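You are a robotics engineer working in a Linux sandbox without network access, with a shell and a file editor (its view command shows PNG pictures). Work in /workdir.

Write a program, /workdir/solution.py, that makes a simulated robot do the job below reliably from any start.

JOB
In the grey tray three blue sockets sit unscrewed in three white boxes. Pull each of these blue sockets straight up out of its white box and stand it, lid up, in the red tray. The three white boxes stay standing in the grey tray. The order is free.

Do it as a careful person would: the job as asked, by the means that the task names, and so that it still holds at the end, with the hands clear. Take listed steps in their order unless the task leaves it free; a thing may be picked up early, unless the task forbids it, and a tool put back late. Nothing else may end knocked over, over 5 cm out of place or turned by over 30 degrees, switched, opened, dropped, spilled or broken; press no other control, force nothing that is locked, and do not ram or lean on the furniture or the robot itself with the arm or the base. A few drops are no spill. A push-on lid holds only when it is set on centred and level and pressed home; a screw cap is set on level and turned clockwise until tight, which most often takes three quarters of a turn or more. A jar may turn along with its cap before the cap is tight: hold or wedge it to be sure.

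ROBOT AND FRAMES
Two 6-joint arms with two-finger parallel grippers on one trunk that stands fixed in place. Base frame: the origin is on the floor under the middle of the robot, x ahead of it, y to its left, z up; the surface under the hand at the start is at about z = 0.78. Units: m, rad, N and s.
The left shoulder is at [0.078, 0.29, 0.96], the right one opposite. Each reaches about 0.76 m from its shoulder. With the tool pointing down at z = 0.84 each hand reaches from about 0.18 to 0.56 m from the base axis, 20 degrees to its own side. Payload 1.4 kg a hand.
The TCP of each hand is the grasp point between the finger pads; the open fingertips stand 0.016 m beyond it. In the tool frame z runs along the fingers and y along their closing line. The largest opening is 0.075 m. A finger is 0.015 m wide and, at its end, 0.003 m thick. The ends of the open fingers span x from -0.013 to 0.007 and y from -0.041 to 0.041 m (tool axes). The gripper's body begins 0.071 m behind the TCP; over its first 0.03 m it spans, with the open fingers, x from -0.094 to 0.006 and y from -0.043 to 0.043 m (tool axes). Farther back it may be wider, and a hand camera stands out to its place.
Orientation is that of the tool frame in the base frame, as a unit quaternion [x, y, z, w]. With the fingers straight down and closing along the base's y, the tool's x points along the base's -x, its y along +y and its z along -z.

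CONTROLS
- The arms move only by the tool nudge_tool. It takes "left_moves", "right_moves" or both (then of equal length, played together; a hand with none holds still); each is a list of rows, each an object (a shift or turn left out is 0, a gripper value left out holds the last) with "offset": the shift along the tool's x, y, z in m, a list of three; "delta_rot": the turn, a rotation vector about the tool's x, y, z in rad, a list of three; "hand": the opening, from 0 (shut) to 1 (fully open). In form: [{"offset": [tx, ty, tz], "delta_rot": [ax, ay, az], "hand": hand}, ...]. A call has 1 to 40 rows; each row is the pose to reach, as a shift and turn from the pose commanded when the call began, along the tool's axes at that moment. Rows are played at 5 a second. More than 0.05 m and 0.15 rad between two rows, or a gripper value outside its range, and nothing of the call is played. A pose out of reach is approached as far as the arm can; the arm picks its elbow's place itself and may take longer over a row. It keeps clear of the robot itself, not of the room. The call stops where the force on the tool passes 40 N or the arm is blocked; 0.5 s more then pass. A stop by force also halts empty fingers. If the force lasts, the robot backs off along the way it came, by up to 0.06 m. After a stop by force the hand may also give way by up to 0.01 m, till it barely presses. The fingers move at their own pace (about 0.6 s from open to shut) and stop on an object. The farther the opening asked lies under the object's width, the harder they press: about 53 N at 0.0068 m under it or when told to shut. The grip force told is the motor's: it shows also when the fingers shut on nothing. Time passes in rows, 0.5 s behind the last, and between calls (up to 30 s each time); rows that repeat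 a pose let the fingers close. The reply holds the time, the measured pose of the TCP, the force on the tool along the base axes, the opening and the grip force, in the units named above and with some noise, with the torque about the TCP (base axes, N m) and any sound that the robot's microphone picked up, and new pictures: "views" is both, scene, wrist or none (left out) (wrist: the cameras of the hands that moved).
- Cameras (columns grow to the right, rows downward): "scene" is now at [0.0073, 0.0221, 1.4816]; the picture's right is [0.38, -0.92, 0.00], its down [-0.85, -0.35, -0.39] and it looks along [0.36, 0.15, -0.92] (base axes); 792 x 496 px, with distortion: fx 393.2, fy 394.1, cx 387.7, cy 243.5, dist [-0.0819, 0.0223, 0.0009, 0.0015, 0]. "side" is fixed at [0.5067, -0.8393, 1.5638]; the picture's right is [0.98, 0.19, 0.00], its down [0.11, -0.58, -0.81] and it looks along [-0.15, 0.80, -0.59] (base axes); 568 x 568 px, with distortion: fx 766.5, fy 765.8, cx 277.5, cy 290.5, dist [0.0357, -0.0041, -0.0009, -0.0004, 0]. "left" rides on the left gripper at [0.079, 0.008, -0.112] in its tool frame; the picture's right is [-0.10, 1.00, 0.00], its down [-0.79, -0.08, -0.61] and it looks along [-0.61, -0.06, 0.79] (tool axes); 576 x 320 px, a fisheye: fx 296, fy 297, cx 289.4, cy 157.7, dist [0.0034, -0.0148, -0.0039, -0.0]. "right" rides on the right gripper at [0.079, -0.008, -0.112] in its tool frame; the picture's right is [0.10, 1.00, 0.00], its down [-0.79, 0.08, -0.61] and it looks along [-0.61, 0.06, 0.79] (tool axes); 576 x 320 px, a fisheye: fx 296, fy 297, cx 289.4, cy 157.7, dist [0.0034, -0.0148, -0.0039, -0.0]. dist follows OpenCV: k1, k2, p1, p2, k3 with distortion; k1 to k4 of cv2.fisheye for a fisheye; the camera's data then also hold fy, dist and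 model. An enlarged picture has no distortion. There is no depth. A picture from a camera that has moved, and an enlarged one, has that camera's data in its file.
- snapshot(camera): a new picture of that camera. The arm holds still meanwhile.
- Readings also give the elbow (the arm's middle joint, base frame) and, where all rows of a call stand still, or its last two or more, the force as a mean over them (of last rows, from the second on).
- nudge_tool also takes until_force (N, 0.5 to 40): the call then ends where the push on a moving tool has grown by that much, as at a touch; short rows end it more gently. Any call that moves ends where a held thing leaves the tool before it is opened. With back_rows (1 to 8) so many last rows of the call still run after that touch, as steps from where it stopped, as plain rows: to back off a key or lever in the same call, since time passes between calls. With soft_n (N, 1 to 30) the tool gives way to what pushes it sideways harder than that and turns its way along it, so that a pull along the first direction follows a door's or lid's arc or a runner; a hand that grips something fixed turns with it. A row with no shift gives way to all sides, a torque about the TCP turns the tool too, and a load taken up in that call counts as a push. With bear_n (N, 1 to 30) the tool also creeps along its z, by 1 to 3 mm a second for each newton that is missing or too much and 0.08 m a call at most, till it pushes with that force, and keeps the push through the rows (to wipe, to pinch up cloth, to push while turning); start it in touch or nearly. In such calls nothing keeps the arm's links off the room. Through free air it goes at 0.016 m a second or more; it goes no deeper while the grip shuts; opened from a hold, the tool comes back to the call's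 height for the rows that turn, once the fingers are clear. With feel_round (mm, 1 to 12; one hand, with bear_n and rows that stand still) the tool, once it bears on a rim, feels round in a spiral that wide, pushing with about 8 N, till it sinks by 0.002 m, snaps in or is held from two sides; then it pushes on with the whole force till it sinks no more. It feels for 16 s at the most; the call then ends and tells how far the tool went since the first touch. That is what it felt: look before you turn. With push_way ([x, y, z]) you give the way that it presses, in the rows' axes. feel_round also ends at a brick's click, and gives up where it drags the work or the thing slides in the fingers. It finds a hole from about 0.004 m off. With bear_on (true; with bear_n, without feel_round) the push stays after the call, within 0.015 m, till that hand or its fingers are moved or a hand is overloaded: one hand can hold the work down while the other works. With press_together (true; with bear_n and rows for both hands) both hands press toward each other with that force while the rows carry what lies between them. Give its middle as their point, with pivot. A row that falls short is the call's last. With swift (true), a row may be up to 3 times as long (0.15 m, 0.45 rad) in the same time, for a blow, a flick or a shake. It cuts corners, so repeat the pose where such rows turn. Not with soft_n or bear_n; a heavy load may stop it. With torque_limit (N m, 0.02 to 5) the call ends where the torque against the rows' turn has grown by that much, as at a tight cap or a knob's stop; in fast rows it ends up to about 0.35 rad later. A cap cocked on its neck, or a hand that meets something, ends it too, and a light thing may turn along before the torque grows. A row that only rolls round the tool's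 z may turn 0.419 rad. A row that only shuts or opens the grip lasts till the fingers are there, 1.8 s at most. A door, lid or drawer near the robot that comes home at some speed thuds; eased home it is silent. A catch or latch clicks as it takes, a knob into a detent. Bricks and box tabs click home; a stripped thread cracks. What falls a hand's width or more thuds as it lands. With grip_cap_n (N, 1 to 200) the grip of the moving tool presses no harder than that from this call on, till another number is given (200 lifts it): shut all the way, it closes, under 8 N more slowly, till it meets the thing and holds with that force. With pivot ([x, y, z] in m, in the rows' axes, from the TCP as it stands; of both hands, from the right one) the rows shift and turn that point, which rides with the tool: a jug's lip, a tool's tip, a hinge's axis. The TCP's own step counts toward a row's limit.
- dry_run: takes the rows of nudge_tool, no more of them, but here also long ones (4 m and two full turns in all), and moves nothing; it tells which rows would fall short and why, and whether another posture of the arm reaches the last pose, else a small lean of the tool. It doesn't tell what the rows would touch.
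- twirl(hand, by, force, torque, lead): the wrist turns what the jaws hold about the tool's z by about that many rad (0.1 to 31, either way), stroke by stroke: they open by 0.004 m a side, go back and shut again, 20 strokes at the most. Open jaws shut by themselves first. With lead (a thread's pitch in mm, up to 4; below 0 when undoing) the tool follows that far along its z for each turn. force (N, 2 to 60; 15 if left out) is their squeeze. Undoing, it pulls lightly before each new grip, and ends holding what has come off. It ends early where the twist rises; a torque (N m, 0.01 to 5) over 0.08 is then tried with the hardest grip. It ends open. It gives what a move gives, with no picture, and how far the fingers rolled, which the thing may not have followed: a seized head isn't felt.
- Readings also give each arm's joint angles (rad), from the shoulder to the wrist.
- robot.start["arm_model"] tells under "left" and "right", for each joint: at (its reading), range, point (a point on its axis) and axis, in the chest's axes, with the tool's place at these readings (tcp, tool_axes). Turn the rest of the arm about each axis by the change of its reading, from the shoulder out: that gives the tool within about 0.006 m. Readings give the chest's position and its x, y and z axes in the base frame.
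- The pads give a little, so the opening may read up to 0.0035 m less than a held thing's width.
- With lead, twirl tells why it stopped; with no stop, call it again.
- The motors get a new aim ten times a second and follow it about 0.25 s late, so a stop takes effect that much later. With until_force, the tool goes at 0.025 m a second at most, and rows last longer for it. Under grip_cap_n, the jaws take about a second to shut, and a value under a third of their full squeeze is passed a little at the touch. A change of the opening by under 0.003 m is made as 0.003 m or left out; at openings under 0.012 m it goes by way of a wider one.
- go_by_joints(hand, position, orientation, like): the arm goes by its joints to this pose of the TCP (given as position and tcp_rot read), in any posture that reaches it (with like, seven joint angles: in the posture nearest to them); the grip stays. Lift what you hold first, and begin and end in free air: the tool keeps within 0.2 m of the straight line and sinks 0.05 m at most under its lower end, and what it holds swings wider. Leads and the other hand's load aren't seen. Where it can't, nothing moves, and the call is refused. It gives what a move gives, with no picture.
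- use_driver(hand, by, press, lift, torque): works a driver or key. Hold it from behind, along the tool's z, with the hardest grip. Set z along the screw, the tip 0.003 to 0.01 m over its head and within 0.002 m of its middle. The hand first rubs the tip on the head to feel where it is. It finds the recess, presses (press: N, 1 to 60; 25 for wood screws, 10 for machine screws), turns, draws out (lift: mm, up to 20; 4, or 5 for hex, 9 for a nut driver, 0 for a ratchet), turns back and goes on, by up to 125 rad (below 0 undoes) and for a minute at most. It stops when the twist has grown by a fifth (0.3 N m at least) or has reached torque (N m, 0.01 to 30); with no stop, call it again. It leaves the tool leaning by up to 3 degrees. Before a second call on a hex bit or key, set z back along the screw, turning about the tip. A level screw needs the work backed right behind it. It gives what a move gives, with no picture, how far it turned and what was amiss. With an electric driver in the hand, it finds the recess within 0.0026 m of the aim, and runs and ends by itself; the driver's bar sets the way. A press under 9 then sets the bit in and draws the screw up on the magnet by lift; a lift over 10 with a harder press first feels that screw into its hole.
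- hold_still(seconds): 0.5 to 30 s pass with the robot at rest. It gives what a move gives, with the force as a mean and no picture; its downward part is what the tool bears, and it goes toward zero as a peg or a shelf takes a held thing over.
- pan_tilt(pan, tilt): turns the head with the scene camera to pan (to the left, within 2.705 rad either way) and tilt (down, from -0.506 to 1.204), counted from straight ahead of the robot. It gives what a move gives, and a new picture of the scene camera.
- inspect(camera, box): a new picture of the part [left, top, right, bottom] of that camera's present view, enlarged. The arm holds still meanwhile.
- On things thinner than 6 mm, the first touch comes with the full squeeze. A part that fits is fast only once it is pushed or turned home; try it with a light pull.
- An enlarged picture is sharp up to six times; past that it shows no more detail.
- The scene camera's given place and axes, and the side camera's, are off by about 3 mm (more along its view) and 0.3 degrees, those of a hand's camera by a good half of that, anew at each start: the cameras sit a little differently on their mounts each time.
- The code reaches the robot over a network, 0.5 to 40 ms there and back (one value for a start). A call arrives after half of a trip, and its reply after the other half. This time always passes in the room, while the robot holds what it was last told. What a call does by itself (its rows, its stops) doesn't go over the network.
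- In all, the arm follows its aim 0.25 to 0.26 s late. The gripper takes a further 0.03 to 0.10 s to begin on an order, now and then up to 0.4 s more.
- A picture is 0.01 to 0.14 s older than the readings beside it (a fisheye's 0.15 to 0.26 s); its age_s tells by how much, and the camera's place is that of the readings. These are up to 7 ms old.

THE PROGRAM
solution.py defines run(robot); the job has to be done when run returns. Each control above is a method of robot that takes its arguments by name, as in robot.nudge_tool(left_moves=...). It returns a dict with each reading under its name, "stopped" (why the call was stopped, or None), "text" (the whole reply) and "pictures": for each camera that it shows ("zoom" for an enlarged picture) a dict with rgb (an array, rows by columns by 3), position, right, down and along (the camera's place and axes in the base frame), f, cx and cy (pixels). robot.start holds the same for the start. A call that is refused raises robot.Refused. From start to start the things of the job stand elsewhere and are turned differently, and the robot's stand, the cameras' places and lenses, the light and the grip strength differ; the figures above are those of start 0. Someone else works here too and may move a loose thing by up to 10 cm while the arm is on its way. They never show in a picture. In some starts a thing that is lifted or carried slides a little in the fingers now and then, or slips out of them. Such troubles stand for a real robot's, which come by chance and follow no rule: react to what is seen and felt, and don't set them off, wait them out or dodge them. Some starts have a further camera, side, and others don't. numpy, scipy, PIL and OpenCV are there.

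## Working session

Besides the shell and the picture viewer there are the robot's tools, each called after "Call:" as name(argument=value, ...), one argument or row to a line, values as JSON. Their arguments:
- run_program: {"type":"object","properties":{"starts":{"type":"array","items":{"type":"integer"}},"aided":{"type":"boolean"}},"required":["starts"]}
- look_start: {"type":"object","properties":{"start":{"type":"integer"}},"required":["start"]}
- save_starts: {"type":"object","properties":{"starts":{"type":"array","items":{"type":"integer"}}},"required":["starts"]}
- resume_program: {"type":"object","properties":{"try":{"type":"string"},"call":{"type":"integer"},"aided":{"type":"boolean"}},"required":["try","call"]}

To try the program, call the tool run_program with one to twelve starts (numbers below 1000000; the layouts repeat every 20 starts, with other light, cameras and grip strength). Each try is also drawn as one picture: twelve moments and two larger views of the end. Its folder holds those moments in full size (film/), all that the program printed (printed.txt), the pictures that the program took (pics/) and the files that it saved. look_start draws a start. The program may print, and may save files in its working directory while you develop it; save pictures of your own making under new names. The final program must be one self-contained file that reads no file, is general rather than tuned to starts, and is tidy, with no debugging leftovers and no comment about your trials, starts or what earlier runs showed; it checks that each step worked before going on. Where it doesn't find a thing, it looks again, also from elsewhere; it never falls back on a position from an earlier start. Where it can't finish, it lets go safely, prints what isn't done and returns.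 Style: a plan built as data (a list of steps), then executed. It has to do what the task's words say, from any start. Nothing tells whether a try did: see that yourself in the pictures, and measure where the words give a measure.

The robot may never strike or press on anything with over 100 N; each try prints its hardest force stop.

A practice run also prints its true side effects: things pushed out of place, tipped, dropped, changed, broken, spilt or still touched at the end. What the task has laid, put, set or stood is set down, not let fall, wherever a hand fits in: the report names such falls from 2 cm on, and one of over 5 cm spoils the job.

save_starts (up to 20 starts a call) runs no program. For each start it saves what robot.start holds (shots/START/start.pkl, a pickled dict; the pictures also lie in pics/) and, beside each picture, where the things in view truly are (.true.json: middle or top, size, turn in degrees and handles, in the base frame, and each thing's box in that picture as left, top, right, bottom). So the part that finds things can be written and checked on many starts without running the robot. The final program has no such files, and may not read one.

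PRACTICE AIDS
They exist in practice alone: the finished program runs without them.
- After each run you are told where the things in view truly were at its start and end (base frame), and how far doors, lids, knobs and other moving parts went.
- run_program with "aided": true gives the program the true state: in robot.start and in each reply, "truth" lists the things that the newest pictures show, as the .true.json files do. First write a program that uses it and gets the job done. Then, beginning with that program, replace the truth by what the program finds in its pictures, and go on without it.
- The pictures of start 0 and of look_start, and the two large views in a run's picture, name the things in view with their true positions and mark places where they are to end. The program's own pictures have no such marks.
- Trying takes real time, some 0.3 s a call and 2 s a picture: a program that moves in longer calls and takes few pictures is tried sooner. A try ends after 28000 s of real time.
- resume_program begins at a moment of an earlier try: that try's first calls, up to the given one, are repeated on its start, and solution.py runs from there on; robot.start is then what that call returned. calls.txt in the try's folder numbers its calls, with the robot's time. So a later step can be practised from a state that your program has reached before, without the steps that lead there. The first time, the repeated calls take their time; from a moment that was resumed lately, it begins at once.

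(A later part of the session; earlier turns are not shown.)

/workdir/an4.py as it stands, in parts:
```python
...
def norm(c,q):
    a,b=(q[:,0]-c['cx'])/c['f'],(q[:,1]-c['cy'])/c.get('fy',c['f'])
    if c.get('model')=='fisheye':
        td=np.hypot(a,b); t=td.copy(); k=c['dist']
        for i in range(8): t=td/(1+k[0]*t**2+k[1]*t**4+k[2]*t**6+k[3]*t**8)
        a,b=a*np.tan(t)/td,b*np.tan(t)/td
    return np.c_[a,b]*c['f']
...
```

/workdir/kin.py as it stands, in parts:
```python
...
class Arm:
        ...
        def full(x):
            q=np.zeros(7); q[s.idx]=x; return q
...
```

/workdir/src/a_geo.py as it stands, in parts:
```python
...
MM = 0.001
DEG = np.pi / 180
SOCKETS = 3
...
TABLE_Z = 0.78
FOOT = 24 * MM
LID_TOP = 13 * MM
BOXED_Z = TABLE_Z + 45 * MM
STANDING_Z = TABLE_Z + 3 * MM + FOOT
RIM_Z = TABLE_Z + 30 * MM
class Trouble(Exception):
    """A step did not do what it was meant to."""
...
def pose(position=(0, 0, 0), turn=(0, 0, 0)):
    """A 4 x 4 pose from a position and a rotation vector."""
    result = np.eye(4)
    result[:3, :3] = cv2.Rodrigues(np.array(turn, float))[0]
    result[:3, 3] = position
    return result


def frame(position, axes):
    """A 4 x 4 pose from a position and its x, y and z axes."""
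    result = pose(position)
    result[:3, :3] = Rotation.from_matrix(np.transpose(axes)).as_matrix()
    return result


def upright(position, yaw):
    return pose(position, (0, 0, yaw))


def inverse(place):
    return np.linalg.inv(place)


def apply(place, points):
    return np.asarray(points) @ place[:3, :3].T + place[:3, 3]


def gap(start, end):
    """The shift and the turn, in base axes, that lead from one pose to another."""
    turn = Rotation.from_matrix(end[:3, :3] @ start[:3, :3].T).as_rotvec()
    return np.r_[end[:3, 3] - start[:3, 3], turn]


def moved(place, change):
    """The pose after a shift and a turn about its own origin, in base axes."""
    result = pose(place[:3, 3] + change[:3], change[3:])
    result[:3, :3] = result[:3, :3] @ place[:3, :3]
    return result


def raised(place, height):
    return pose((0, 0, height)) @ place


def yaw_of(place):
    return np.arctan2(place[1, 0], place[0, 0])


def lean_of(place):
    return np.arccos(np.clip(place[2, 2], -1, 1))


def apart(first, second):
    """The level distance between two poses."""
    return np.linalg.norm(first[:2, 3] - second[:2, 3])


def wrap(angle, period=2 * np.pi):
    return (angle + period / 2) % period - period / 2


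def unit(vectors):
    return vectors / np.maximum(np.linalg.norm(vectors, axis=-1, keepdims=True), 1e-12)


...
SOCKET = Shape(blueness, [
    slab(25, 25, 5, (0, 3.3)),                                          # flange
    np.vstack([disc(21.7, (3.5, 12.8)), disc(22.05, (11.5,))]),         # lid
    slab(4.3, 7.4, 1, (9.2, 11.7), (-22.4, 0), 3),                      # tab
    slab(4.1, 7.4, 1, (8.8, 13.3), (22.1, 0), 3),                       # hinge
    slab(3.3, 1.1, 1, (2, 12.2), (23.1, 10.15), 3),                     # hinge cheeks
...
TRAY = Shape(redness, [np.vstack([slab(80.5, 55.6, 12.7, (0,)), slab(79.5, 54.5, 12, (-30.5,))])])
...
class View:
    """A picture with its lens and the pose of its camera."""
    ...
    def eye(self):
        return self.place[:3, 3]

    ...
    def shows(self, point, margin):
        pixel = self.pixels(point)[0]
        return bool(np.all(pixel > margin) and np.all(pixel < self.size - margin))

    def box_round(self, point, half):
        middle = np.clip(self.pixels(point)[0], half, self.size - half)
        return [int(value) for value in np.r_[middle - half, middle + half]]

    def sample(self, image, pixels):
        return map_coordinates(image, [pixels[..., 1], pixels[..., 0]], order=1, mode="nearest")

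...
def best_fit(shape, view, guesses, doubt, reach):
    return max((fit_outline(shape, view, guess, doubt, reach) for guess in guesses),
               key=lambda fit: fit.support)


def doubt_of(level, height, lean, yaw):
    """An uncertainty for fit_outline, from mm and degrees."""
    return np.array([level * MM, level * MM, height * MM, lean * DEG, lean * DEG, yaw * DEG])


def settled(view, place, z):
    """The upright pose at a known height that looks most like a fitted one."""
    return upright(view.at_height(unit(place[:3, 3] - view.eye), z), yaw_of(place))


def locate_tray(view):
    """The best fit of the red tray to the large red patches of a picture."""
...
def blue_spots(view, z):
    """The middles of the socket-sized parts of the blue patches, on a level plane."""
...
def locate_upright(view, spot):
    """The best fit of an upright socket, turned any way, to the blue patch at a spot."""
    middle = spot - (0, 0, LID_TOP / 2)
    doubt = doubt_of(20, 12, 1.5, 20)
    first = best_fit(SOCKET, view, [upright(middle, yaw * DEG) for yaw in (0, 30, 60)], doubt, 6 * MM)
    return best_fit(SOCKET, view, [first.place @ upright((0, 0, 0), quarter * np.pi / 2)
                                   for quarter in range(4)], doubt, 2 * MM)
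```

```bash
cd /workdir/src && cat > b_arm.py <<'E'


# ---------------------------------------------------------------- arms

FULL_OPENING = 75 * MM
TIP = np.array([5.5, 0, 16]) * MM               # the fingertips' rear corner, in the tool frame
JOINTS = [0, 1, 3, 4, 5, 6]                     # of the seven readings, those that move
USUAL_LAG = np.array([5, 14, 11, 9, 7, 7]) / 1000   # rad by which friction holds a joint back
FINE = np.array([0.7 * MM] * 3 + [0.7 * DEG] * 3)


def tool_pose(position, yaw, tilt):
    """The fingers down, tilted forward by tilt in the direction yaw."""
    return upright(position, yaw) @ pose(turn=(0, np.pi - tilt, 0))


def find_fingertip(view, sign, slant):
    """Where an open fingertip appears in the plane of its end, and how clearly.

    The view is placed in the tool frame; sign picks the finger.
    """
    steps = np.linspace(0.5, 8, 12)
    outline = np.vstack([np.c_[-steps, 0 * steps], np.c_[-steps, 3 + slant * steps],
                         [(0, 0.5), (0.4, 1.5), (0.5, 2), (0.3, 2.5)] * 2])
    outward = np.vstack([[(0, -1)] * 12, [unit(np.array([slant, 1]))] * 12, [(1, 0)] * 8])
    corner = np.array([TIP[0], FULL_OPENING / 2]) / MM
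    grid = np.stack(np.meshgrid(*[np.arange(-6, 6.01, 0.15)] * 2), axis=-1).reshape(-1, 1, 2) + corner
    brightness = np.log(cv2.GaussianBlur(view.rgb[..., 1], (3, 3), 0) + 10)

    def along(line):
        flat = (grid + line).reshape(-1, 2) * (MM, sign * MM)
        pixels = view.pixels(np.c_[flat, np.full(len(flat), TIP[2])])
        return view.sample(brightness, pixels).reshape(len(grid), -1)

    contrast = np.tanh(along(outline + 0.35 * outward) - along(outline - 0.35 * outward)).mean(axis=1)
    best = contrast.argmax()
    return np.r_[grid[best, 0] * (MM, sign * MM), TIP[2]], contrast[best]


class Arm:
    """One arm, moved in joint space with its joints' offsets and friction taken out."""

    def __init__(self, robot, side):
        self.robot, self.side = robot, side
        self.sign = 1 if side == "left" else -1
        start = robot.start
        model = start["arm_model"][side]
        chest = frame(start["chest position"], start["chest axes"])
        self.zero = np.array(model["at"])[JOINTS]
        self.limits = np.array(model["range"])[JOINTS]
        self.hubs = apply(chest, np.array(model["point"])[JOINTS])
        self.axes = unit(np.array(model["axis"])[JOINTS]) @ chest[:3, :3].T
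        self.zero_tool = chest @ frame(model["tcp"], model["tool_axes"])
        self.offsets = np.zeros(6)
        self.sightings = []
        self.friction = np.c_[np.zeros(6), USUAL_LAG]   # per joint: steady bias, lag
        self.friction_doubt = np.array([np.diag([0.004, 0.25 * lag]) ** 2 for lag in USUAL_LAG])
        self.read(start)
        self.command = self.angles.copy()
        self.lens = start["pictures"][side]
        self.mount = inverse(self.place) @ View(self.lens).place
        self.calibrated = False
        self.parked_at = None

    # kinematics

    def chain(self, angles):
        """The tool's pose and its Jacobian."""
        link, hubs, axes = np.eye(4), [], []
        for hub, axis, angle in zip(self.hubs, self.axes, angles - self.zero):
            hubs.append(apply(link, hub))
            axes.append(link[:3, :3] @ axis)
            joint = pose(turn=axis * angle)
            joint[:3, 3] = hub - joint[:3, :3] @ hub
            link = link @ joint
        tool = link @ self.zero_tool
        return tool, np.c_[np.cross(axes, tool[:3, 3] - np.array(hubs)), axes].T

    def forward(self, angles):
        return self.chain(angles)[0]

    def solve(self, goal, seed):
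        """The readings at which the tool truly has a pose, or None."""
        angles = seed + self.offsets
        for _ in range(25):
            tool, jacobian = self.chain(angles)
            miss = gap(tool, goal)
            if np.abs(miss).max() < 1e-5:
                return angles - self.offsets
            step = np.linalg.solve(jacobian.T @ jacobian + 1e-6 * np.eye(6), jacobian.T @ miss)
            angles = np.clip(angles + step / max(1, np.abs(step).max() / 0.5), *self.limits.T)
        return None

    def slack(self, angles):
        """How far the joints are from their limits and the elbow from being stretched."""
        if angles is None:
            return -1.0
        return min((angles - self.limits[:, 0]).min(), (self.limits[:, 1] - angles).min(),
                   angles[2] - 0.3)

    @property
    def place(self):
        return self.forward(self.angles + self.offsets)

    @property
    def holding(self):
        return self.opening > 8 * MM and self.grip_force > 5

    # motion

    def read(self, reply):
        self.angles = np.array(reply[f"{self.side}_joint angles"])[JOINTS]
        self.opening = reply[f"{self.side}_opening"]
        self.grip_force = reply[f"{self.side}_grip_force"]

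    def send(self, commands, **more):
        """Play joint commands as rows of tool poses."""
        start = inverse(self.forward(self.command))
        rows = []
        for command in commands:
            row = start @ self.forward(command)
            rows.append(dict(more, offset=row[:3, 3].tolist(),
                             delta_rot=Rotation.from_matrix(row[:3, :3]).as_rotvec().tolist()))
        reply = self.robot.nudge_tool(**{f"{self.side}_moves": rows})
        self.read(reply)
        self.command, self.parked_at = commands[-1], None
        if reply["stopped"] or any("out of reach" in key for key in reply):
            self.command = self.angles + self.friction[:, 0]
            self.friction_doubt[:, 0, 0] += USUAL_LAG ** 2
            raise Trouble(f"the {self.side} arm stopped short: {reply['stopped'] or 'out of reach'}")

    def follow(self, path):
        """Follow joint readings, with each command ahead of its joint by the joint's lag."""
        path = np.vstack([self.angles, path])
        moves = np.diff(path, axis=0)
        pace = np.abs(moves).max(axis=1, keepdims=True) + 1e-9
        ways = np.clip(moves / pace * pace.sum() / 0.0015, -1, 1)
        bias, lag = self.friction.T
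        commands = path[1:] + bias + lag * ways
        self.send([path[0] + bias + 0.8 * lag * ways[0], *commands, commands[-1]])
        self.learn_friction(ways[-1], np.abs(path[-1] - path[0]).max())

    def learn_friction(self, ways, travel):
        """Update each joint's bias and lag from where it came to rest (a Kalman step)."""
        for joint, way in enumerate(ways):
            doubt = self.friction_doubt[joint]
            doubt += np.diag([0.05, 0.02]) ** 2 * USUAL_LAG[joint] ** 2 * (1 + 60 * travel)
            if abs(way) == 1:
                sense = np.array([1, way])
                surprise = self.command[joint] - self.angles[joint] - sense @ self.friction[joint]
                gain = doubt @ sense / (sense @ doubt @ sense + (0.15 * USUAL_LAG[joint]) ** 2)
                self.friction[joint] += gain * surprise
                doubt -= np.outer(gain, sense @ doubt)
        self.friction[:, 1] = np.clip(self.friction[:, 1], 0.3 * USUAL_LAG, 2.5 * USUAL_LAG)

    def glide(self, goal, pace=0.025):
        """Move the tool in a straight line, by at most about pace (m) a row."""
        start = self.place
        change = gap(start, goal)
        length = max(np.linalg.norm(change[:3]) / pace, np.linalg.norm(change[3:]) / 0.09)
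        count = min(int(1.25 * length) + 2, 38)
        times = np.arange(1, count + 1) / count
        path = [self.angles]
        for share in (times + times ** 2 * (3 - 2 * times)) / 2:
            path.append(self.solve(moved(start, share * change), path[-1]))
            if self.slack(path[-1]) < 0.04:
                raise Trouble(f"the {self.side} arm cannot reach that far")
        self.follow(path[1:])

    def trim(self, goal, tolerance=FINE, tries=8):
        """Close in on a nearby pose. Only those joints move that gain more than they scatter."""
        for _ in range(tries):
            tool, jacobian = self.chain(self.angles + self.offsets)
            miss, effect = gap(tool, goal) / tolerance, jacobian / tolerance[:, None]
            if np.abs(miss).max() < 1:
                return
            scatter = (0.12 * USUAL_LAG) ** 2 * (effect ** 2).sum(axis=0)
            options = []
            for chosen in itertools.product((0, 1), repeat=6):
                step = np.linalg.lstsq(effect * chosen, miss, rcond=None)[0] * chosen
                options.append((np.sum((effect @ step - miss) ** 2) + scatter @ chosen, step))
            step = min(options[1:], key=lambda option: option[0])[1]
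            self.follow([self.angles + step])

    def go(self, goal, pace=0.025, tolerance=FINE):
        self.glide(goal, pace)
        self.trim(goal, tolerance)

    def set_fingers(self, opening):
        self.command = self.angles + self.friction[:, 0]
        self.send([self.command] * 3, hand=min(opening / FULL_OPENING, 1))

    def park(self, side_y):
        """Take the hand up and aside, out of the head camera's way."""
        if self.parked_at != side_y:
            self.glide(tool_pose((0.27, self.sign * side_y, TABLE_Z + 0.2), 0, 0), 0.03)
            self.parked_at = side_y

    # the hand camera

    def view_of(self, picture):
        return View(picture, self.place @ self.mount)

    def snapshot(self):
        return self.view_of(self.robot.snapshot(camera=self.side)["pictures"][self.side])

    def zoom(self, point, radius):
        """An enlarged picture of the things within radius of a point."""
        view = self.view_of(self.lens)
        half = np.clip(view.focal * radius / np.linalg.norm(point - view.eye), 50, view.size[1] // 2)
        reply = self.robot.inspect(camera=self.side, box=view.box_round(point, half))
        return self.view_of(reply["pictures"]["zoom"])

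    def calibrate(self):
        """Correct the camera's place on the hand by where it shows the open fingertips."""
        view = self.zoom(apply(self.place, TIP), 50 * MM)
        view.place = self.mount
        across, shifts = [], []
        for sign in (-1, 1):
            seen, contrast = find_fingertip(view, sign, 0.77 if sign == self.sign else 0.95)
            if contrast < 0.15:
                return
            ray = unit(seen - view.eye)
            across.append(np.eye(3) - np.outer(ray, ray))
            shifts.append(across[-1] @ (TIP + (0, sign * FULL_OPENING / 2, 0) - seen))
        self.mount = pose(np.linalg.solve(sum(across), sum(shifts))) @ self.mount
        self.calibrated = True

    def anchor(self, seen, known):
        """Learn the joints' offsets from a thing whose pose the survey gave.

        Returns where the thing is seen with the new offsets.
        """
        in_tool = inverse(self.place) @ seen
        self.sightings = [(self.angles, in_tool, known)] + self.sightings[:3]

        def misfit(offsets):
            return np.concatenate([offsets / 0.1] + [
                gap(truth, self.forward(angles + offsets) @ thing) / doubt_of(5, 1.5, 0.3, 1) / (1 + age)
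                for age, (angles, thing, truth) in enumerate(self.sightings)])

        self.offsets = least_squares(misfit, self.offsets, loss="soft_l1", x_scale=0.01).x
        return self.place @ in_tool
E
cd /workdir && cat > t2.py <<'E'
import sys,pickle,time
exec(open('src/a_geo.py').read()+open('src/b_arm.py').read())
class Rb: pass
out=[]
for s in range(20,32):
    L={e['tag']:e for e in pickle.load(open(f'runs/007_start{s}/log.pkl','rb'))}
    for side,sg in(('left',1),('right',-1)):
        st=pickle.load(open(f'shots/{s-20}/start.pkl','rb')); r=Rb(); r.start=st; A=Arm(r,side)
        e=L[side+'_tips']; A.read(e['state']); tool=pose(e['state'][side+'_position'],Rotation.from_quat(e['state'][side+'_tcp_rot']).as_rotvec())
        fk=gap(A.place,tool)*1000
        A.mount=inverse(A.place)@View(e['pic']).place; m0=A.mount.copy()
        A.zoom=lambda *a:View(e['pic']); v=View(e['pic'],A.mount); t0=time.time()
        tips=[find_fingertip(v,k,0.77 if k==sg else 0.95) for k in(-1,1)]
        A.calibrate(); d=(A.mount-m0)[:3,3]*1000; out.append(np.r_[d,m0[:3,3]*1000,A.mount[:3,3]*1000]*([1,sg,1]*3))
        print(s,side[0],'fk',fk[:3].round(1),[(t[0][:2]*1000).round(1).tolist()+[round(float(t[1]),2)] for t in tips],d.round(1),(A.mount[:3,3]*1000).round(1),round(time.time()-t0,1))
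print(np.mean(out,0).round(2),np.std(out,0).round(2))
E
python t2.py
```

```text
20 l fk [ 0.   0.1 -0.1] [[6.1, -37.5, 0.83], [6.0, 38.3, 0.8]] [-1.3 -0.4  1.3] [  77.8    6.7 -110.9] 1.8
20 r fk [0.3 0.1 0.2] [[5.5, -36.5, 0.65], [5.4, 39.3, 0.81]] [-0.6 -1.3  1.3] [  78.    -8.5 -112.1] 1.0
21 l fk [ 0.1 -0.1 -0. ] [[5.2, -36.8, 0.63], [5.1, 38.3, 0.66]] [ 0.4 -0.7  0. ] [  79.4    7.7 -111.8] 1.0
21 r fk [ 0.3 -0.1  0.3] [[5.7, -38.3, 0.68], [5.4, 36.6, 0.81]] [ 0.2  0.8 -0.3] [  78.9   -7.6 -113. ] 1.5
22 l fk [0.  0.2 0. ] [[7.5, -36.2, 0.85], [7.2, 38.3, 0.45]] [-1.2 -1.  -1. ] [  78.1    7.7 -113.5] 1.1
22 r fk [-0.3  0.4 -0.6] [[3.4, -38.6, 0.68], [-0.5, 42.3, 0.2]] [-1.6 -0.9  9.3] [  77.5   -8.9 -103.4] 1.1
23 l fk [-0.7 -0.3 -0.4] [[8.7, -38.0, 0.55], [8.2, 37.7, 0.67]] [-3.5  0.1  1. ] [  75.6    7.7 -110.7] 1.1
23 r fk [-0.2  0.2 -0.1] [[4.9, -37.1, 0.75], [5.1, 38.0, 0.37]] [ 0.5 -0.5  0. ] [  79.9   -7.9 -113.3] 1.1
24 l fk [ 0.2 -0.2  0.3] [[5.7, -36.6, 0.62], [5.7, 39.6, 0.71]] [-1.3 -1.6  2. ] [  78.2    6.5 -110.3] 1.2
24 r fk [0.6 0.1 0.6] [[3.0, -35.9, 0.54], [3.1, 40.1, 0.85]] [ 1.6 -2.   1.5] [  79.6  -10.3 -111.3] 1.3
25 l fk [0.7 0.1 0.5] [[6.7, -38.0, 0.77], [6.6, 37.4, 0.63]] [-1.4  0.3  0.5] [  77.6    8.  -111.9] 1.2
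25 r fk [ 0.1  0.1 -0.2] [[2.8, -38.1, 0.83], [2.8, 39.0, 0.73]] [ 0.7 -0.2  3.5] [  78.7   -7.9 -109.1] 1.5
26 l fk [ 0.  -0.1 -0. ] [[4.5, -36.9, 0.67], [4.3, 38.7, 0.82]] [ 0.5 -1.   1. ] [  79.9    7.8 -111.1] 1.1
26 r fk [0.6 0.1 0.1] [[5.7, -38.7, 0.6], [5.8, 37.7, 0.83]] [-1.5  0.7  2.3] [  76.5   -8.  -110.5] 1.3
27 l fk [ 0.4  0.1 -0. ] [[4.9, -36.2, 0.83], [4.5, 39.6, 0.66]] [ 0.1 -1.8  1.3] [  79.2    6.8 -110.7] 1.1
27 r fk [ 0.1  0.3 -0.2] [[7.8, -37.5, 0.67], [7.5, 37.4, 0.83]] [-2.   0.1 -0.3] [  77.1   -8.2 -112.4] 1.3
28 l fk [-0.5 -0.5 -0.3] [[7.8, -37.2, 0.83], [7.5, 38.3, 0.82]] [-2.5 -0.5  0.8] [  77.1    6.9 -111.6] 1.0
28 r fk [ 0.2 -0.2 -0.1] [[5.8, -39.0, 0.69], [5.8, 35.9, 0.86]] [-0.2  1.6 -0.3] [  77.9   -6.3 -112.7] 1.5
29 l fk [-0.  -0.3 -0.1] [[4.9, -36.2, 0.63], [5.1, 39.0, 0.75]] [ 0.4 -1.4  0.3] [  80.     6.3 -112.3] 1.5
29 r fk [0.1 0.3 0.2] [[6.1, -37.2, 0.63], [6.3, 38.7, 0.62]] [-1.5 -0.7  1.5] [  76.6   -8.8 -111.2] 1.1
30 l fk [ 0.4  0.1 -0. ] [[5.5, -38.3, 0.83], [5.8, 36.6, 0.58]] [ 0.   0.8 -0.3] [  79.1    7.9 -112.4] 1.3
30 r fk [-0.1  0.4  0.2] [[4.8, -39.0, 0.74], [4.8, 39.5, 0.83]] [-2.5  0.1  5.7] [  75.7   -6.6 -107.2] 1.3
31 l fk [-0.2  0.1 -0.7] [[6.0, -37.2, 0.83], [5.8, 37.4, 0.59]] [ 0.1 -0.  -0.8] [  79.1    7.9 -112.5] 1.7
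31 r fk [ 0.1  0.4 -0.2] [[6.4, -38.0, 0.75], [6.4, 38.0, 0.32]] [-1.8  0.1  1.5] [  77.8   -7.7 -111.4] 1.1
[  -0.77   -0.21    1.33   78.9     7.9  -112.48   78.13    7.69 -111.14] [1.22 0.94 2.19 0.54 0.55 0.45 1.26 0.9  2.11]
```

```bash
cd /workdir/src && python - <<'E'
s=open('b_arm.py').read()
s=s.replace("TIP = np.array([5.5, 0, 16]) * MM               # the fingertips' rear corner, in the tool frame\n","TIP = np.array([5.5, 0, 16]) * MM               # the fingertips' rear corner, in the tool frame\nTIP_SPREAD = 37.9 * MM                          # its distance from the middle when fully open\n")
s=s.replace("np.array([TIP[0], FULL_OPENING / 2]) / MM","np.array([TIP[0], TIP_SPREAD]) / MM").replace("(0, sign * FULL_OPENING / 2, 0)","(0, sign * TIP_SPREAD, 0)").replace("contrast < 0.15","contrast < 0.35")
open('b_arm.py','w').write(s)
E
cat > c_job.py <<'E'


# ---------------------------------------------------------------- choosing grips and places

PAD = np.array([1, 0, 11]) * MM     # the point between the pads that lies on the lid's axis
TIP_HEIGHT = 5 * MM                 # fingertips over the flange's underside: clear of the box
LID_WIDTH = 43 * MM
CLEARANCE = 10 * MM                 # under a carried socket
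CORNERS = np.array([(20, 20), (20, -20), (-20, 20), (-20, -20)])


def grip_on(yaw, tilt):
    """The tool's pose, in a socket's frame, with the pads on the sides of the lid."""
    turned = tool_pose((0, 0, 0), yaw, tilt)
    pad, tip = apply(turned, [PAD, TIP])
    return tool_pose((-pad[0], -pad[1], TIP_HEIGHT - tip[2]), yaw, tilt)


def drawn_back(tool, height):
    """The tool's pose after going back along the fingers until it is so much higher."""
    return tool @ pose((0, 0, height / tool[2, 2]))


def aligned(place, like, period):
    """A symmetric thing's pose, turned by whole periods to be nearest to another."""
    turn = yaw_of(inverse(place) @ like)
    return place @ upright((0, 0, 0), turn - wrap(turn, period))


def outside_by(points, half_x, half_y, radius):
    """The signed distance of points from a rounded rectangle."""
    over = np.abs(points) - (half_x - radius, half_y - radius)
    return np.linalg.norm(np.maximum(over, 0), axis=-1) + np.minimum(over.max(axis=-1), 0) - radius


def flange_gaps(places):
    """The gaps (mm) from the flanges' corners to the tray's wall and to the other sockets.

    Each place is x, y (mm) and yaw in the tray's frame.
    """
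    turns = [np.array([[np.cos(yaw), np.sin(yaw)], [-np.sin(yaw), np.cos(yaw)]]) for yaw in places[:, 2]]
    corners = [CORNERS @ turn + place[:2] for place, turn in zip(places, turns)]
    gaps = [[-outside_by(points, 76.6, 51.6, 9.6) - 5] for points in corners]
    for first, second in itertools.permutations(range(len(places)), 2):
        local = (corners[first] - places[second, :2]) @ turns[second].T
        between = np.min([outside_by(local, *size) for size in ((25, 25, 5), (26.7, 11, 1), (11, 26.7, 1))],
                         axis=0) - 5
        gaps[first].append(between)
        gaps[second].append(between)
    return [np.concatenate(group) for group in gaps]


def arrangements(standing):
    """Ways to fit the missing sockets between those in the tray: (least gap, their poses).

    Three only fit with room to spare as two in the corners of one long side and one,
    turned, in the middle of the other; that pattern is adapted to what stands there.
    """
    fixed = np.array([[*place[:2, 3] / MM, yaw_of(place)] for place in standing]).reshape(-1, 3)
    scale = np.array([1, 1, 0.04])

    def gaps(free):
        return np.concatenate(flange_gaps(np.vstack([fixed, free.reshape(-1, 3) * scale]))[len(fixed):])

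    found = []
    for side, turn in itertools.product((1, -1), (35, 55)):
        pattern = np.array([(-48.5, 23.3 * side, 0), (48.5, 23.3 * side, 0), (0, -16 * side, turn * DEG)])
        for seed in itertools.combinations(pattern / scale, SOCKETS - len(fixed)):
            if all(np.linalg.norm(new[:2] - old[:2]) > 30 for new in seed for old in fixed):
                best = minimize(lambda free: np.logaddexp.reduce(-gaps(free) / 0.4), np.ravel(seed),
                                method="SLSQP", options={"maxiter": 30}).x
                found.append((gaps(best).min() * MM,
                              [upright((x * MM, y * MM, STANDING_Z - RIM_Z), yaw)
                               for x, y, yaw in best.reshape(-1, 3) * scale]))
    return found


def next_slots(tray, standing):
    """The roomiest poses, in the tray's frame, for the next socket: far corners first."""
    found = arrangements([inverse(tray) @ place for place in standing])
    roomiest = max((room for room, _ in found), default=-1)
    if roomiest < 0:
        return []
    slots = [slot for room, places in found if room > roomiest - 0.4 * MM for slot in places]
    slots = [slot for slot in slots if abs(slot[0, 3]) > 30 * MM] or slots
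    farthest = max((tray @ slot)[0, 3] for slot in slots)
    return [slot for slot in slots if (tray @ slot)[0, 3] > farthest - 2 * MM]


def slack_of(arm, goals):
    """The least slack of the arm's joints over some tool poses."""
    angles, least = arm.zero, np.inf
    for goal in goals:
        angles = arm.solve(goal, angles)
        if angles is None:
            return -1.0
        least = min(least, arm.slack(angles))
    return least


def choose_slot(arm, held, tray, slots):
    """Of the slots and their quarter turns, the easiest for a socket held so: (cost, slot)."""
    options = [(np.inf, None)]
    for slot, quarter in itertools.product(slots, range(4)):
        slot = slot @ upright((0, 0, 0), quarter * np.pi / 2)
        tool = tray @ slot @ inverse(held)
        heading = np.arctan2(-tool[0, 1], tool[1, 1])
        if abs(heading) < 80 * DEG:
            slack = slack_of(arm, [tool, raised(tool, 0.06)])
            if slack > 0.2:
                options.append((abs(heading + arm.sign * 20 * DEG) / 4 - min(slack, 0.6), slot))
    return min(options, key=lambda option: option[0])


@dataclass
class Job:
    """One socket's way into the tray. The steps fill it in as they go."""
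    socket: np.ndarray
    arm: Arm = None
    grip: np.ndarray = None     # the tool in the socket's frame
    held: np.ndarray = None     # the socket in the tool's frame
    tray: np.ndarray = None
    slot: np.ndarray = None     # the socket's place in the tray's frame


def choose_grip(arms, socket, others, tray, slots):
    """The arm and the grip with the least tilt that reach both the socket and a slot."""
    options = []
    for arm, flip, yaw in itertools.product(arms, (0, 180), (0, 15, -15, 30, -30)):
        if abs(wrap(yaw_of(socket) + (flip + yaw) * DEG + arm.sign * 20 * DEG)) > 85 * DEG:
            continue
        for tilt in range(16, 50, 2):
            grip = grip_on((flip + yaw) * DEG, tilt * DEG)
            tool = socket @ grip
            if slack_of(arm, [tool, drawn_back(tool, 0.045), raised(tool, 0.055)]) > 0.25:
                fingers = apply(tool, [(0, sign * 42 * MM, 0) for sign in (1, -1)])
                crowded = any(np.linalg.norm(fingers - other[:3, 3], axis=1).min() < 42 * MM
                              for other in others)
                cost = choose_slot(arm, inverse(grip), tray, slots)[0]
                options.append((cost / 3 + (tilt + 0.4 * abs(yaw)) * DEG + crowded, arm, grip))
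                break
    cost, arm, grip = min(options, key=lambda option: option[0], default=(np.inf, None, None))
    if cost == np.inf:
        raise Trouble("no arm reaches both this socket and the red tray")
    return arm, grip


# ---------------------------------------------------------------- the work

# Head pan, head tilt and how far aside the hands wait, for the first and for further looks.
VIEWPOINTS = [(0.0, 1.0, 0.33), (0.25, 0.9, 0.42), (-0.25, 1.1, 0.42)]
ROUGH = FINE * 4


class Work:
    """What is known about the table, and the steps that a plan is made of."""

    def __init__(self, robot):
        self.robot = robot
        self.arms = [Arm(robot, side) for side in ("left", "right")]
        self.tray = None
        self.waiting, self.standing, self.boxes = [], [], []

    # looking

    def head_zoom(self, wide, point, radius):
        half = min(wide.focal * radius / np.linalg.norm(point - wide.eye), wide.size[1] // 2)
        return View(self.robot.inspect(camera="scene", box=wide.box_round(point, half))["pictures"]["zoom"])

    def find_tray(self, wide):
        """Find the red tray with the head camera; returns the enlarged view of it."""
        rough = locate_tray(wide)
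        if rough.support < 0.3:
            return None
        view = self.head_zoom(wide, rough.place[:3, 3], 0.14)
        fine = fit_outline(TRAY, view, rough.place, doubt_of(10, 10, 1, 5), 5 * MM)
        if fine.support < 0.35:
            return None
        tray = settled(view, fine.place, RIM_Z)
        self.tray = tray if self.tray is None else aligned(tray, self.tray, np.pi)
        return view

    def find_sockets(self, wide, views):
        """Sort the upright sockets within the arms' range into waiting and standing ones."""
        def in_range(view):
            return [spot for spot in blue_spots(view, BOXED_Z) if 0.15 < spot[0] < 0.75 and abs(spot[1]) < 0.4]

        spots = in_range(wide)
        for spot in spots:
            if not any(view.shows(spot, 70) for view in views):
                group = [other for other in spots if np.linalg.norm(other - spot) < 0.17
                         and not any(view.shows(other, 70) for view in views)]
                views.append(self.head_zoom(wide, np.mean(group, axis=0), 0.17))
        self.waiting, self.standing = [], []
        for view in views:
            for spot in in_range(view):
                if not view.shows(spot, 60):
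                    continue
                fit = locate_upright(view, spot)
                place = settled(view, fit.place, STANDING_Z)
                inside = outside_by((inverse(self.tray) @ place)[:2, 3], 0.07, 0.045, 0) < 0
                if not inside:
                    place = settled(view, fit.place, BOXED_Z)
                if fit.support > 0.55 and all(apart(place, other) > 0.03 for other in self.waiting + self.standing):
                    (self.standing if inside else self.waiting).append(place)

    def survey(self):
        """Look over the table, from elsewhere too if the tray or a socket is missing."""
        for pan, tilt, side_y in VIEWPOINTS:
            for arm in self.arms:
                arm.park(side_y)
                if not arm.calibrated and arm.opening > FULL_OPENING - MM:
                    arm.calibrate()
            wide = View(self.robot.pan_tilt(pan=pan, tilt=tilt)["pictures"]["scene"])
            view = self.find_tray(wide)
            if view:
                self.find_sockets(wide, [view])
                if len(self.waiting) + len(self.standing) >= SOCKETS:
                    return

    def see_socket(self, arm, guess, doubt, reach):
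        """Fit a socket in an enlarged picture of the hand camera."""
        view = arm.zoom(guess[:3, 3], 45 * MM + reach)
        fit = best_fit(SOCKET, view, [guess, guess @ upright((0, 0, 0), np.pi)], doubt, reach)
        if fit.support < 0.4:
            raise Trouble("the hand camera does not show the socket where it should be")
        return aligned(fit.place, guess, np.pi)

    def see_held(self, job):
        """Check that the socket is still in the fingers, and how it sits there."""
        if not job.arm.holding:
            raise Trouble("the socket has left the fingers")
        seen = self.see_socket(job.arm, job.arm.place @ job.held, doubt_of(5, 5, 10, 10), 5 * MM)
        job.held = inverse(job.arm.place) @ seen

    def see_tray(self, job, doubt, reach):
        fit = fit_outline(TRAY, job.arm.snapshot(), job.tray, doubt, reach)
        if fit.support < 0.12:
            raise Trouble("the hand camera does not show the red tray where it should be")
        return fit.place

    # steps

    def approach(self, job):
        """Choose hand and grip, go over the socket and find it with the hand camera."""
        job.socket = min(self.waiting, key=lambda place: apart(place, job.socket))
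        others = [place for place in self.waiting if place is not job.socket]
        arm, job.grip = choose_grip(self.arms, job.socket, others, self.tray,
                                    next_slots(self.tray, self.standing))
        job.arm = arm
        arm.glide(drawn_back(job.socket @ job.grip, 0.045))
        view = arm.snapshot()
        spots = [upright(spot - (0, 0, LID_TOP / 2), yaw_of(job.socket))
                 for spot in blue_spots(view, job.socket[2, 3] + LID_TOP / 2)]
        spots = [spot for spot in spots if apart(spot, job.socket) < 0.05]
        if not spots:
            raise Trouble("the socket is no longer where the survey showed it")
        rough = best_fit(SOCKET, view, spots, doubt_of(20, 20, 5, 10), 8 * MM)
        seen = self.see_socket(arm, rough.place, doubt_of(10, 10, 5, 10), 4 * MM)
        job.socket = arm.anchor(seen, job.socket)

    def grip(self, job):
        """Bring the open fingers beside the lid, check them there and shut them."""
        arm = job.arm
        arm.go(drawn_back(job.socket @ job.grip, 0.02), 0.015, ROUGH)
        arm.go(raised(job.socket @ job.grip, 3 * MM), 0.008, FINE * 2)
        job.socket = self.see_socket(arm, job.socket, doubt_of(5, 5, 3, 5), 5 * MM)
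        arm.trim(job.socket @ job.grip)
        job.held = inverse(arm.place) @ job.socket
        arm.set_fingers(0)
        if abs(arm.opening - LID_WIDTH) > 3 * MM:
            raise Trouble("the fingers did not close on the lid")

    def pull(self, job):
        """Pull the socket straight up until its foot is clear of the box."""
        job.arm.go(raised(job.arm.place, BOXED_Z + FOOT + CLEARANCE - job.socket[2, 3]), 0.005, ROUGH)
        self.see_held(job)

    def carry(self, job):
        """Carry the socket over the red tray and find the tray with the hand camera."""
        arm = job.arm
        job.tray = self.tray
        job.slot = choose_slot(arm, job.held, job.tray, next_slots(job.tray, self.standing))[1]
        here = arm.place @ job.held
        there = job.tray @ job.slot
        there[:3, 3] = job.tray[0, 3] - 0.015, job.tray[1, 3], here[2, 3]
        arm.go(there @ inverse(job.held), 0.02, ROUGH)
        seen = self.see_tray(job, doubt_of(15, 5, 1.5, 5), 15 * MM)
        job.tray = arm.anchor(seen, self.tray)
        self.see_held(job)

    def stand(self, job):
        """Lower the socket into its slot, checking tray and socket on the way down."""
        arm = job.arm

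        def goal(height):
            return job.tray @ raised(job.slot, height) @ inverse(job.held)

        arm.go(goal((arm.place @ job.held)[2, 3] - STANDING_Z), 0.015, ROUGH)
        arm.go(goal(LID_TOP + 4 * MM), 0.008, FINE * 2)
        job.tray = self.see_tray(job, doubt_of(2, 1.5, 0.3, 0.7), 4 * MM)
        self.see_held(job)
        arm.go(goal(7 * MM), 0.004)
        arm.go(goal(1 * MM), 0.003, FINE * (1.3, 1.3, 2, 1.3, 1.3, 1.3))

    def release(self, job):
        """Open a little, rise clear of the lids and open fully."""
        arm = job.arm
        arm.set_fingers(LID_WIDTH + 11 * MM)
        arm.glide(raised(arm.place, 0.045), 0.008)
        arm.set_fingers(FULL_OPENING)

    def confirm(self, job):
        """Check from above that one more socket stands in the red tray."""
        before = len(self.standing)
        self.survey()
        if len(self.standing) <= before:
            raise Trouble("the socket does not stand in the red tray")

    def back_off(self):
        for arm in self.arms:
            if arm.parked_at is None:
                arm.set_fingers(FULL_OPENING)
                arm.glide(drawn_back(arm.place, 0.05), 0.01)


def make_plan(work):
    """The steps for the sockets that are still waiting, nearest socket first."""
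    steps = (work.approach, work.grip, work.pull, work.carry, work.stand, work.release, work.confirm)
    jobs = [Job(socket) for socket in sorted(work.waiting, key=lambda place: place[0, 3])]
    return [(step, job) for job in jobs[:SOCKETS - len(work.standing)] for step in steps]


def run(robot):
    work = Work(robot)
    work.survey()
    for _ in range(3):
        try:
            for step, job in make_plan(work):
                step(job)
            break
        except Trouble as trouble:
            print(f"Starting over: {trouble}.")
            work.back_off()
            work.survey()
    print(f"{len(work.standing)} of {SOCKETS} sockets stand in the red tray.")
E
cat > hook.py <<'E'


# ======== development hooks
import pickle, time as _t, sys, traceback
_TR=[]; _CALLS=[]
def _p(*a): _TR.append(' '.join(str(x) for x in a))
def _g(d): return np.r_[d[:3]*1000,d[3:]/DEG].round(1).tolist()
class _Rec:
    def __init__(s,r): s.r=r; s.start=r.start; s.Refused=r.Refused
    def __getattr__(s,n):
        def f(**k):
            try: o=getattr(s.r,n)(**k)
            except s.Refused as e: _p('REFUSED',n,e); _CALLS.append((n,k,str(e))); raise
            _CALLS.append((n,k,o))
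            if o.get('pictures'): _p('   pic',len(_CALLS),n,k.get('camera',''))
            ex={a:b for a,b in o.items() if not a.startswith(('left_','right_','chest','head')) and a not in('time','text','pictures','truth','stopped','arm_model')}
            if ex or o.get('stopped'): _p('   !!',len(_CALLS),n,o.get('stopped'),ex)
            return o
        return f
def _wrap(cls,name,after=None,before=None):
    o=getattr(cls,name)
    def f(s,*a,**k):
        n=len(_CALLS)
        if before: before(s,*a)
        r=o(s,*a,**k)
        if after: after(s,r,len(_CALLS)-n,*a)
        return r
    f.__name__=name
    setattr(cls,name,f)
_wrap(Arm,'glide',lambda s,r,n,g,*a:_p('  glide',s.side[0],_g(gap(s.place,g)),'rows',len(_CALLS[-1][1][s.side+'_moves'])))
_wrap(Arm,'trim',lambda s,r,n,g,*a:n and _p('  trim x',n,_g(gap(s.place,g))))
_wrap(Arm,'set_fingers',lambda s,r,n,o:_p('  fingers',round(o,3),s.opening,s.grip_force,'fr',(s.friction.T*1000).round(0).tolist()))
_wrap(Arm,'calibrate',lambda s,r,n:_p('  calibrate',s.side,s.calibrated,(s.mount[:3,3]*1000).round(1)))
_wrap(Arm,'anchor',lambda s,r,n,seen,known:_p('  anchor',_g(gap(known,seen)),'->',_g(gap(known,r)),(s.offsets*1000).round(0)))
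_SUP=[0]
_fo=fit_outline
def fit_outline(*a):
    r=_fo(*a); _SUP.append(round(r.support,2)); return r
_wrap(Work,'see_socket',lambda s,r,n,arm,g,*a:_p('  see_socket',_SUP[-2:],_g(gap(g,r)),'tip',(apply(inverse(r)@arm.place,TIP)*1000).round(1)))
_wrap(Work,'see_tray',lambda s,r,n,job,*a:_p('  see_tray',_SUP[-1],_g(gap(job.tray,r))))
def _xy(P): return [round(P[0,3]*1000,1),round(P[1,3]*1000,1),round(yaw_of(P)/DEG,1)]
_wrap(Work,'survey',lambda s,r,n:_p('survey tray',s.tray is not None and _xy(s.tray),'waiting',[_xy(p) for p in s.waiting],'standing',[_xy(inverse(s.tray)@p) for p in s.standing]))
for _n in('approach','grip','pull','carry','stand','release','confirm'):
    _wrap(Work,_n,before=lambda s,job,_n=_n:_p(_n.upper(),'call',len(_CALLS),(job.arm.side,'tilt',round(180-lean_of(job.grip)/DEG),'yaw',round(yaw_of(job.grip)/DEG)) if _n=='grip' else _xy(job.slot) if _n=='stand' else ''))
_run=run
_print=print
def print(*a): _p('PRINT',*a); _print(*a)
def run(robot):
    t=_t.process_time()
    try: _run(_Rec(robot))
    except Exception: _p(traceback.format_exc()); _print(traceback.format_exc()[-600:])
    finally:
        _p('calls',len(_CALLS),'cpu',round(_t.process_time()-t),'time',[c[2].get('time') for c in _CALLS if isinstance(c[2],dict) and 'time' in c[2]][-1:])
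        open('trace.txt','w').write('\n'.join(_TR).replace('np.float64','')+'\n')
        pickle.dump((robot.start,_CALLS),open('log.pkl','wb'))
E
cd /workdir && cat > build.sh <<'E'
#!/bin/bash
cd /workdir
cat src/a_geo.py src/b_arm.py src/c_job.py > clean.py
if [ "$1" = final ]; then cp clean.py solution.py; else cat clean.py src/hook.py $1 > solution.py; fi
python -m py_compile solution.py && wc -l solution.py
E
chmod +x build.sh && ./build.sh && cat > t3.py <<'E'
import pickle,time,json,glob
from clean import *
class Rb: pass
for s in range(20):
    r=Rb(); r.start=pickle.load(open(f'shots/{s}/start.pkl','rb')); arms=[Arm(r,'left'),Arm(r,'right')]
    T={}
    for f in glob.glob(f'shots/{s}/pics/*.true.json'):
        for t in json.load(open(f))['things']:
            if 'centre' in t: T[(t['name'],tuple(t['centre']))]=t
    tr=[t for t in T.values() if t['name']=='red reject tray'][0]; tray=upright((*tr['centre'][:2],RIM_Z),tr['yaw']*DEG)
    S=sorted([upright((t['centre'][0]-.001,t['centre'][1],BOXED_Z),0) for t in T.values() if t['name']=='lidded socket' and t['centre'][1]<0.3],key=lambda p:p[0,3])
    st=[]; out=[]; t0=time.time()
    for p in S:
        slots=next_slots(tray,st)
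        try: arm,g=choose_grip(arms,p,[],tray,slots)
        except Trouble as e: out.append('FAIL'); continue
        c,sl=choose_slot(arm,inverse(g),tray,slots); st.append(tray@sl); tool=tray@sl@g
        out.append(f"{arm.side[0]} t{180-lean_of(g)/DEG:.0f} y{wrap(yaw_of(g)/DEG,180):.0f} slot({sl[0,3]*1000:.0f},{sl[1,3]*1000:.0f},{wrap(yaw_of(sl)/DEG,90):.0f}) h{np.arctan2(-tool[0,1],tool[1,1])/DEG:.0f} sl{slack_of(arm,[tool]):.2f}")
    print(s,tr['centre'][:2],tr['yaw'],' | '.join(out),round(time.time()-t0,1))
E
python t3.py
```

```text
1001 solution.py
0 [0.345, 0.067] 93.0 l t16 y0 slot(-49,-24,0) h3 sl0.83 | r t30 y0 slot(49,-23,-0) h3 sl0.79 | l t22 y0 slot(1,17,-30) h-27 sl0.93 7.1
1 [0.355, 0.173] 100.0 l t16 y0 slot(-49,-24,0) h10 sl0.95 | l t32 y0 slot(49,-23,-1) h9 sl0.61 | l t18 y0 slot(1,17,-30) h-20 sl0.80 8.8
2 [0.318, 0.041] 93.0 l t16 y0 slot(-49,-24,0) h3 sl0.81 | l t22 y0 slot(49,-23,-1) h2 sl0.95 | l t16 y0 slot(1,17,-30) h-27 sl1.03 7.7
3 [0.303, -0.047] -73.0 r t16 y0 slot(49,23,1) h18 sl1.03 | r t16 y0 slot(-49,23,-0) h17 sl0.92 | l t16 y0 slot(-1,-17,-32) h-15 sl0.84 7.7
4 [0.297, 0.11] -83.0 l t16 y0 slot(49,24,0) h7 sl0.93 | r t18 y15 slot(-49,23,-1) h21 sl0.53 | l t16 y0 slot(-1,-17,-30) h-23 sl0.78 7.4
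5 [0.382, -0.023] 86.0 l t18 y0 slot(49,-23,-1) h-5 sl0.86 | l t42 y0 slot(-49,-23,0) h-4 sl0.99 | l t28 y0 slot(1,17,-31) h-35 sl1.22 11.2
6 [0.314, 0.116] 86.0 l t16 y0 slot(49,-23,-1) h-5 sl0.87 | r t20 y0 slot(-49,-23,1) h-3 sl0.73 | l t16 y0 slot(1,17,-31) h-35 sl0.80 7.6
7 [0.328, 0.024] -88.0 l t16 y0 slot(49,24,0) h2 sl0.76 | r t30 y0 slot(-49,23,-0) h2 sl0.93 | l t22 y0 slot(-1,-17,-30) h-28 sl1.02 9.1
8 [0.391, 0.085] 0.0 r t28 y0 slot(49,-24,-0) h-0 sl0.80 | r t34 y0 slot(-49,-23,1) h1 sl1.02 | l t36 y0 slot(1,17,-32) h-32 sl0.77 11.5
9 [0.355, 0.03] -77.0 r t18 y0 slot(49,23,1) h14 sl0.90 | r t24 y0 slot(-49,23,-0) h13 sl0.86 | l t26 y0 slot(-1,-17,-32) h-19 sl1.03 8.2
10 [0.308, 0.015] 102.0 r t18 y0 slot(-49,-23,1) h13 sl0.98 | r t20 y0 slot(49,-23,-0) h12 sl0.84 | l t16 y0 slot(1,17,-32) h-20 sl0.97 6.1
11 [0.298, -0.017] 72.0 l t16 y0 slot(49,-23,-1) h-19 sl0.95 | r t20 y0 slot(-49,-23,1) h-17 sl0.94 | l t16 y0 slot(1,17,-31) h-49 sl1.00 7.0
12 [0.336, 0.029] -98.0 l t16 y0 slot(-49,23,-1) h-9 sl0.97 | r t30 y0 slot(49,23,1) h-7 sl1.06 | l t20 y0 slot(-1,-17,-31) h-39 sl1.05 8.0
13 [0.297, 0.079] -105.0 l t16 y0 slot(-49,23,-1) h-16 sl0.93 | r t18 y0 slot(49,23,1) h-14 sl0.75 | l t16 y0 slot(-1,-17,-31) h-46 sl0.85 6.2
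14 [0.398, -0.09] -106.0 l t22 y0 slot(-49,23,-1) h-17 sl0.80 | r t40 y0 slot(49,23,1) h-15 sl0.83 | l t32 y0 slot(-1,-17,-31) h-47 sl1.23 10.4
15 [0.393, 0.102] -82.0 l t18 y0 slot(49,24,0) h8 sl0.84 | l t42 y0 slot(-49,23,-1) h7 sl0.72 | l t28 y0 slot(-1,-17,-30) h-22 sl0.89 9.1
16 [0.365, 0.114] 83.0 l t16 y0 slot(49,-23,-1) h-8 sl1.02 | l t32 y0 slot(-49,-23,0) h-7 sl0.98 | l t18 y0 slot(1,17,-31) h-38 sl0.95 7.1
17 [0.289, 0.085] -79.0 r t16 y0 slot(49,23,1) h12 sl0.82 | r t16 y0 slot(-49,23,-0) h11 sl0.55 | l t16 y0 slot(-1,-17,-32) h-21 sl0.84 4.7
18 [0.383, -0.06] 96.0 r t28 y0 slot(-49,-23,1) h7 sl1.04 | r t34 y0 slot(49,-23,-0) h6 sl1.17 | l t36 y0 slot(1,17,-32) h-26 sl1.24 9.0
19 [0.403, -0.081] 110.0 r t28 y0 slot(-49,-24,0) h20 sl1.11 | r t34 y0 slot(49,-23,-0) h20 sl1.10 | l t36 y0 slot(1,17,-30) h-10 sl1.11 8.3
```

Call:
run_program(
  starts=[0],
)

```text
start 0: the program ran to its end; ended at 205 s after 131 calls; force stops 0; side effects: none; picture: runs/008_start0/film.png
truly, at the start (base frame, m): lidded socket middle [0.489, 0.044, 0.819], turned -90.0 degrees; red reject tray top [0.345, 0.067, 0.783], turned 93.0 degrees; lidded socket middle [0.566, -0.037, 0.819], turned -90.0 degrees; lidded socket middle [0.566, 0.117, 0.819], turned -90.0 degrees; red reject tray middle [0.345, 0.067, 0.795], turned 93.0 degrees; socket lid middle [0.487, 0.044, 0.836], turned to -0.0 degrees (shut 0.0, open 115.0); socket box middle [0.488, 0.04, 0.804], turned -90.0 degrees; socket lid middle [0.564, 0.117, 0.836], turned to -0.0 degrees (shut 0.0, open 115.0); socket box middle [0.565, 0.115, 0.804], turned -90.0 degrees; grey parts tray middle [0.53, 0.04, 0.787], turned -90.0 degrees; socket lid middle [0.564, -0.037, 0.836],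 turned to -0.0 degrees (shut 0.0, open 115.0); socket box middle [0.565, -0.035, 0.804], turned -90.0 degrees; cross-head screwdriver middle [0.62, 0.384, 0.792], turned -96.0 degrees
truly, at the end (base frame, m): lidded socket middle [0.372, 0.019, 0.801], turned -88.0 degrees; red reject tray top [0.345, 0.067, 0.783], turned 93.0 degrees; lidded socket middle [0.328, 0.067, 0.802], turned -50.0 degrees; lidded socket middle [0.365, 0.117, 0.801], turned -91.0 degrees; socket lid middle [0.363, 0.117, 0.818], turned to -0.0 degrees (shut 0.0, open 115.0); socket lid middle [0.327, 0.065, 0.819], turned to -0.0 degrees (shut 0.0, open 115.0); red reject tray middle [0.345, 0.067, 0.795], turned 93.0 degrees; socket lid middle [0.37, 0.019, 0.818], turned to -0.0 degrees (shut 0.0, open 115.0); parts scale tare button middle [0.589, -0.37, 0.799], slid to -0.0 (shut 0.0, open 0.002); cross-head screwdriver middle [0.62, 0.384, 0.792], turned -96.0 degrees; socket box middle [0.557, 0.117, 0.804], turned -87.0 degrees; socket box middle [0.488, 0.041, 0.804], turned -90.0 degrees; grey parts tray middle [0.53, 0.04, 0.787], turned -90.0 degrees; parts scale middle [0.675, -0.315, 0.789], turned -90.0 degrees
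truly, parts that move: socket lid turns from 0 (shut) to 115 (open) degrees: -0 at the start, -0 to -0 on the way, -0 at the end; socket lid turns from 0 (shut) to 115 (open) degrees: -0 at the start, -0 to -0 on the way, -0 at the end; socket lid turns from 0 (shut) to 115 (open) degrees: -0 at the start, -0 to -0 on the way, -0 at the end; parts scale tare button slides from 0 (shut) to 2 (open) mm: -0 at the start, -0 to -0 on the way, -0 at the end; gasket carton right flap turns from -90 (shut) to 0 (open) degrees: 0 at the start, 0 to 0 on the way, 0 at the end; gasket carton front flap turns from -90 (shut) to 8 (open) degrees: 8 at the start, 8 to 8 on the way, 8 at the end; socket lid turns from 0 (shut) to 115 (open) degrees: -0 at the start, -0 to -0 on the way, -0 at the end; socket lid turns from 0 (shut) to 115 (open) degrees: -0 at the start, -0 to -0 on the way, -0 at the end
Starting over: the fingers did not close on the lid.
3 of 3 sockets stand in the red tray.
```

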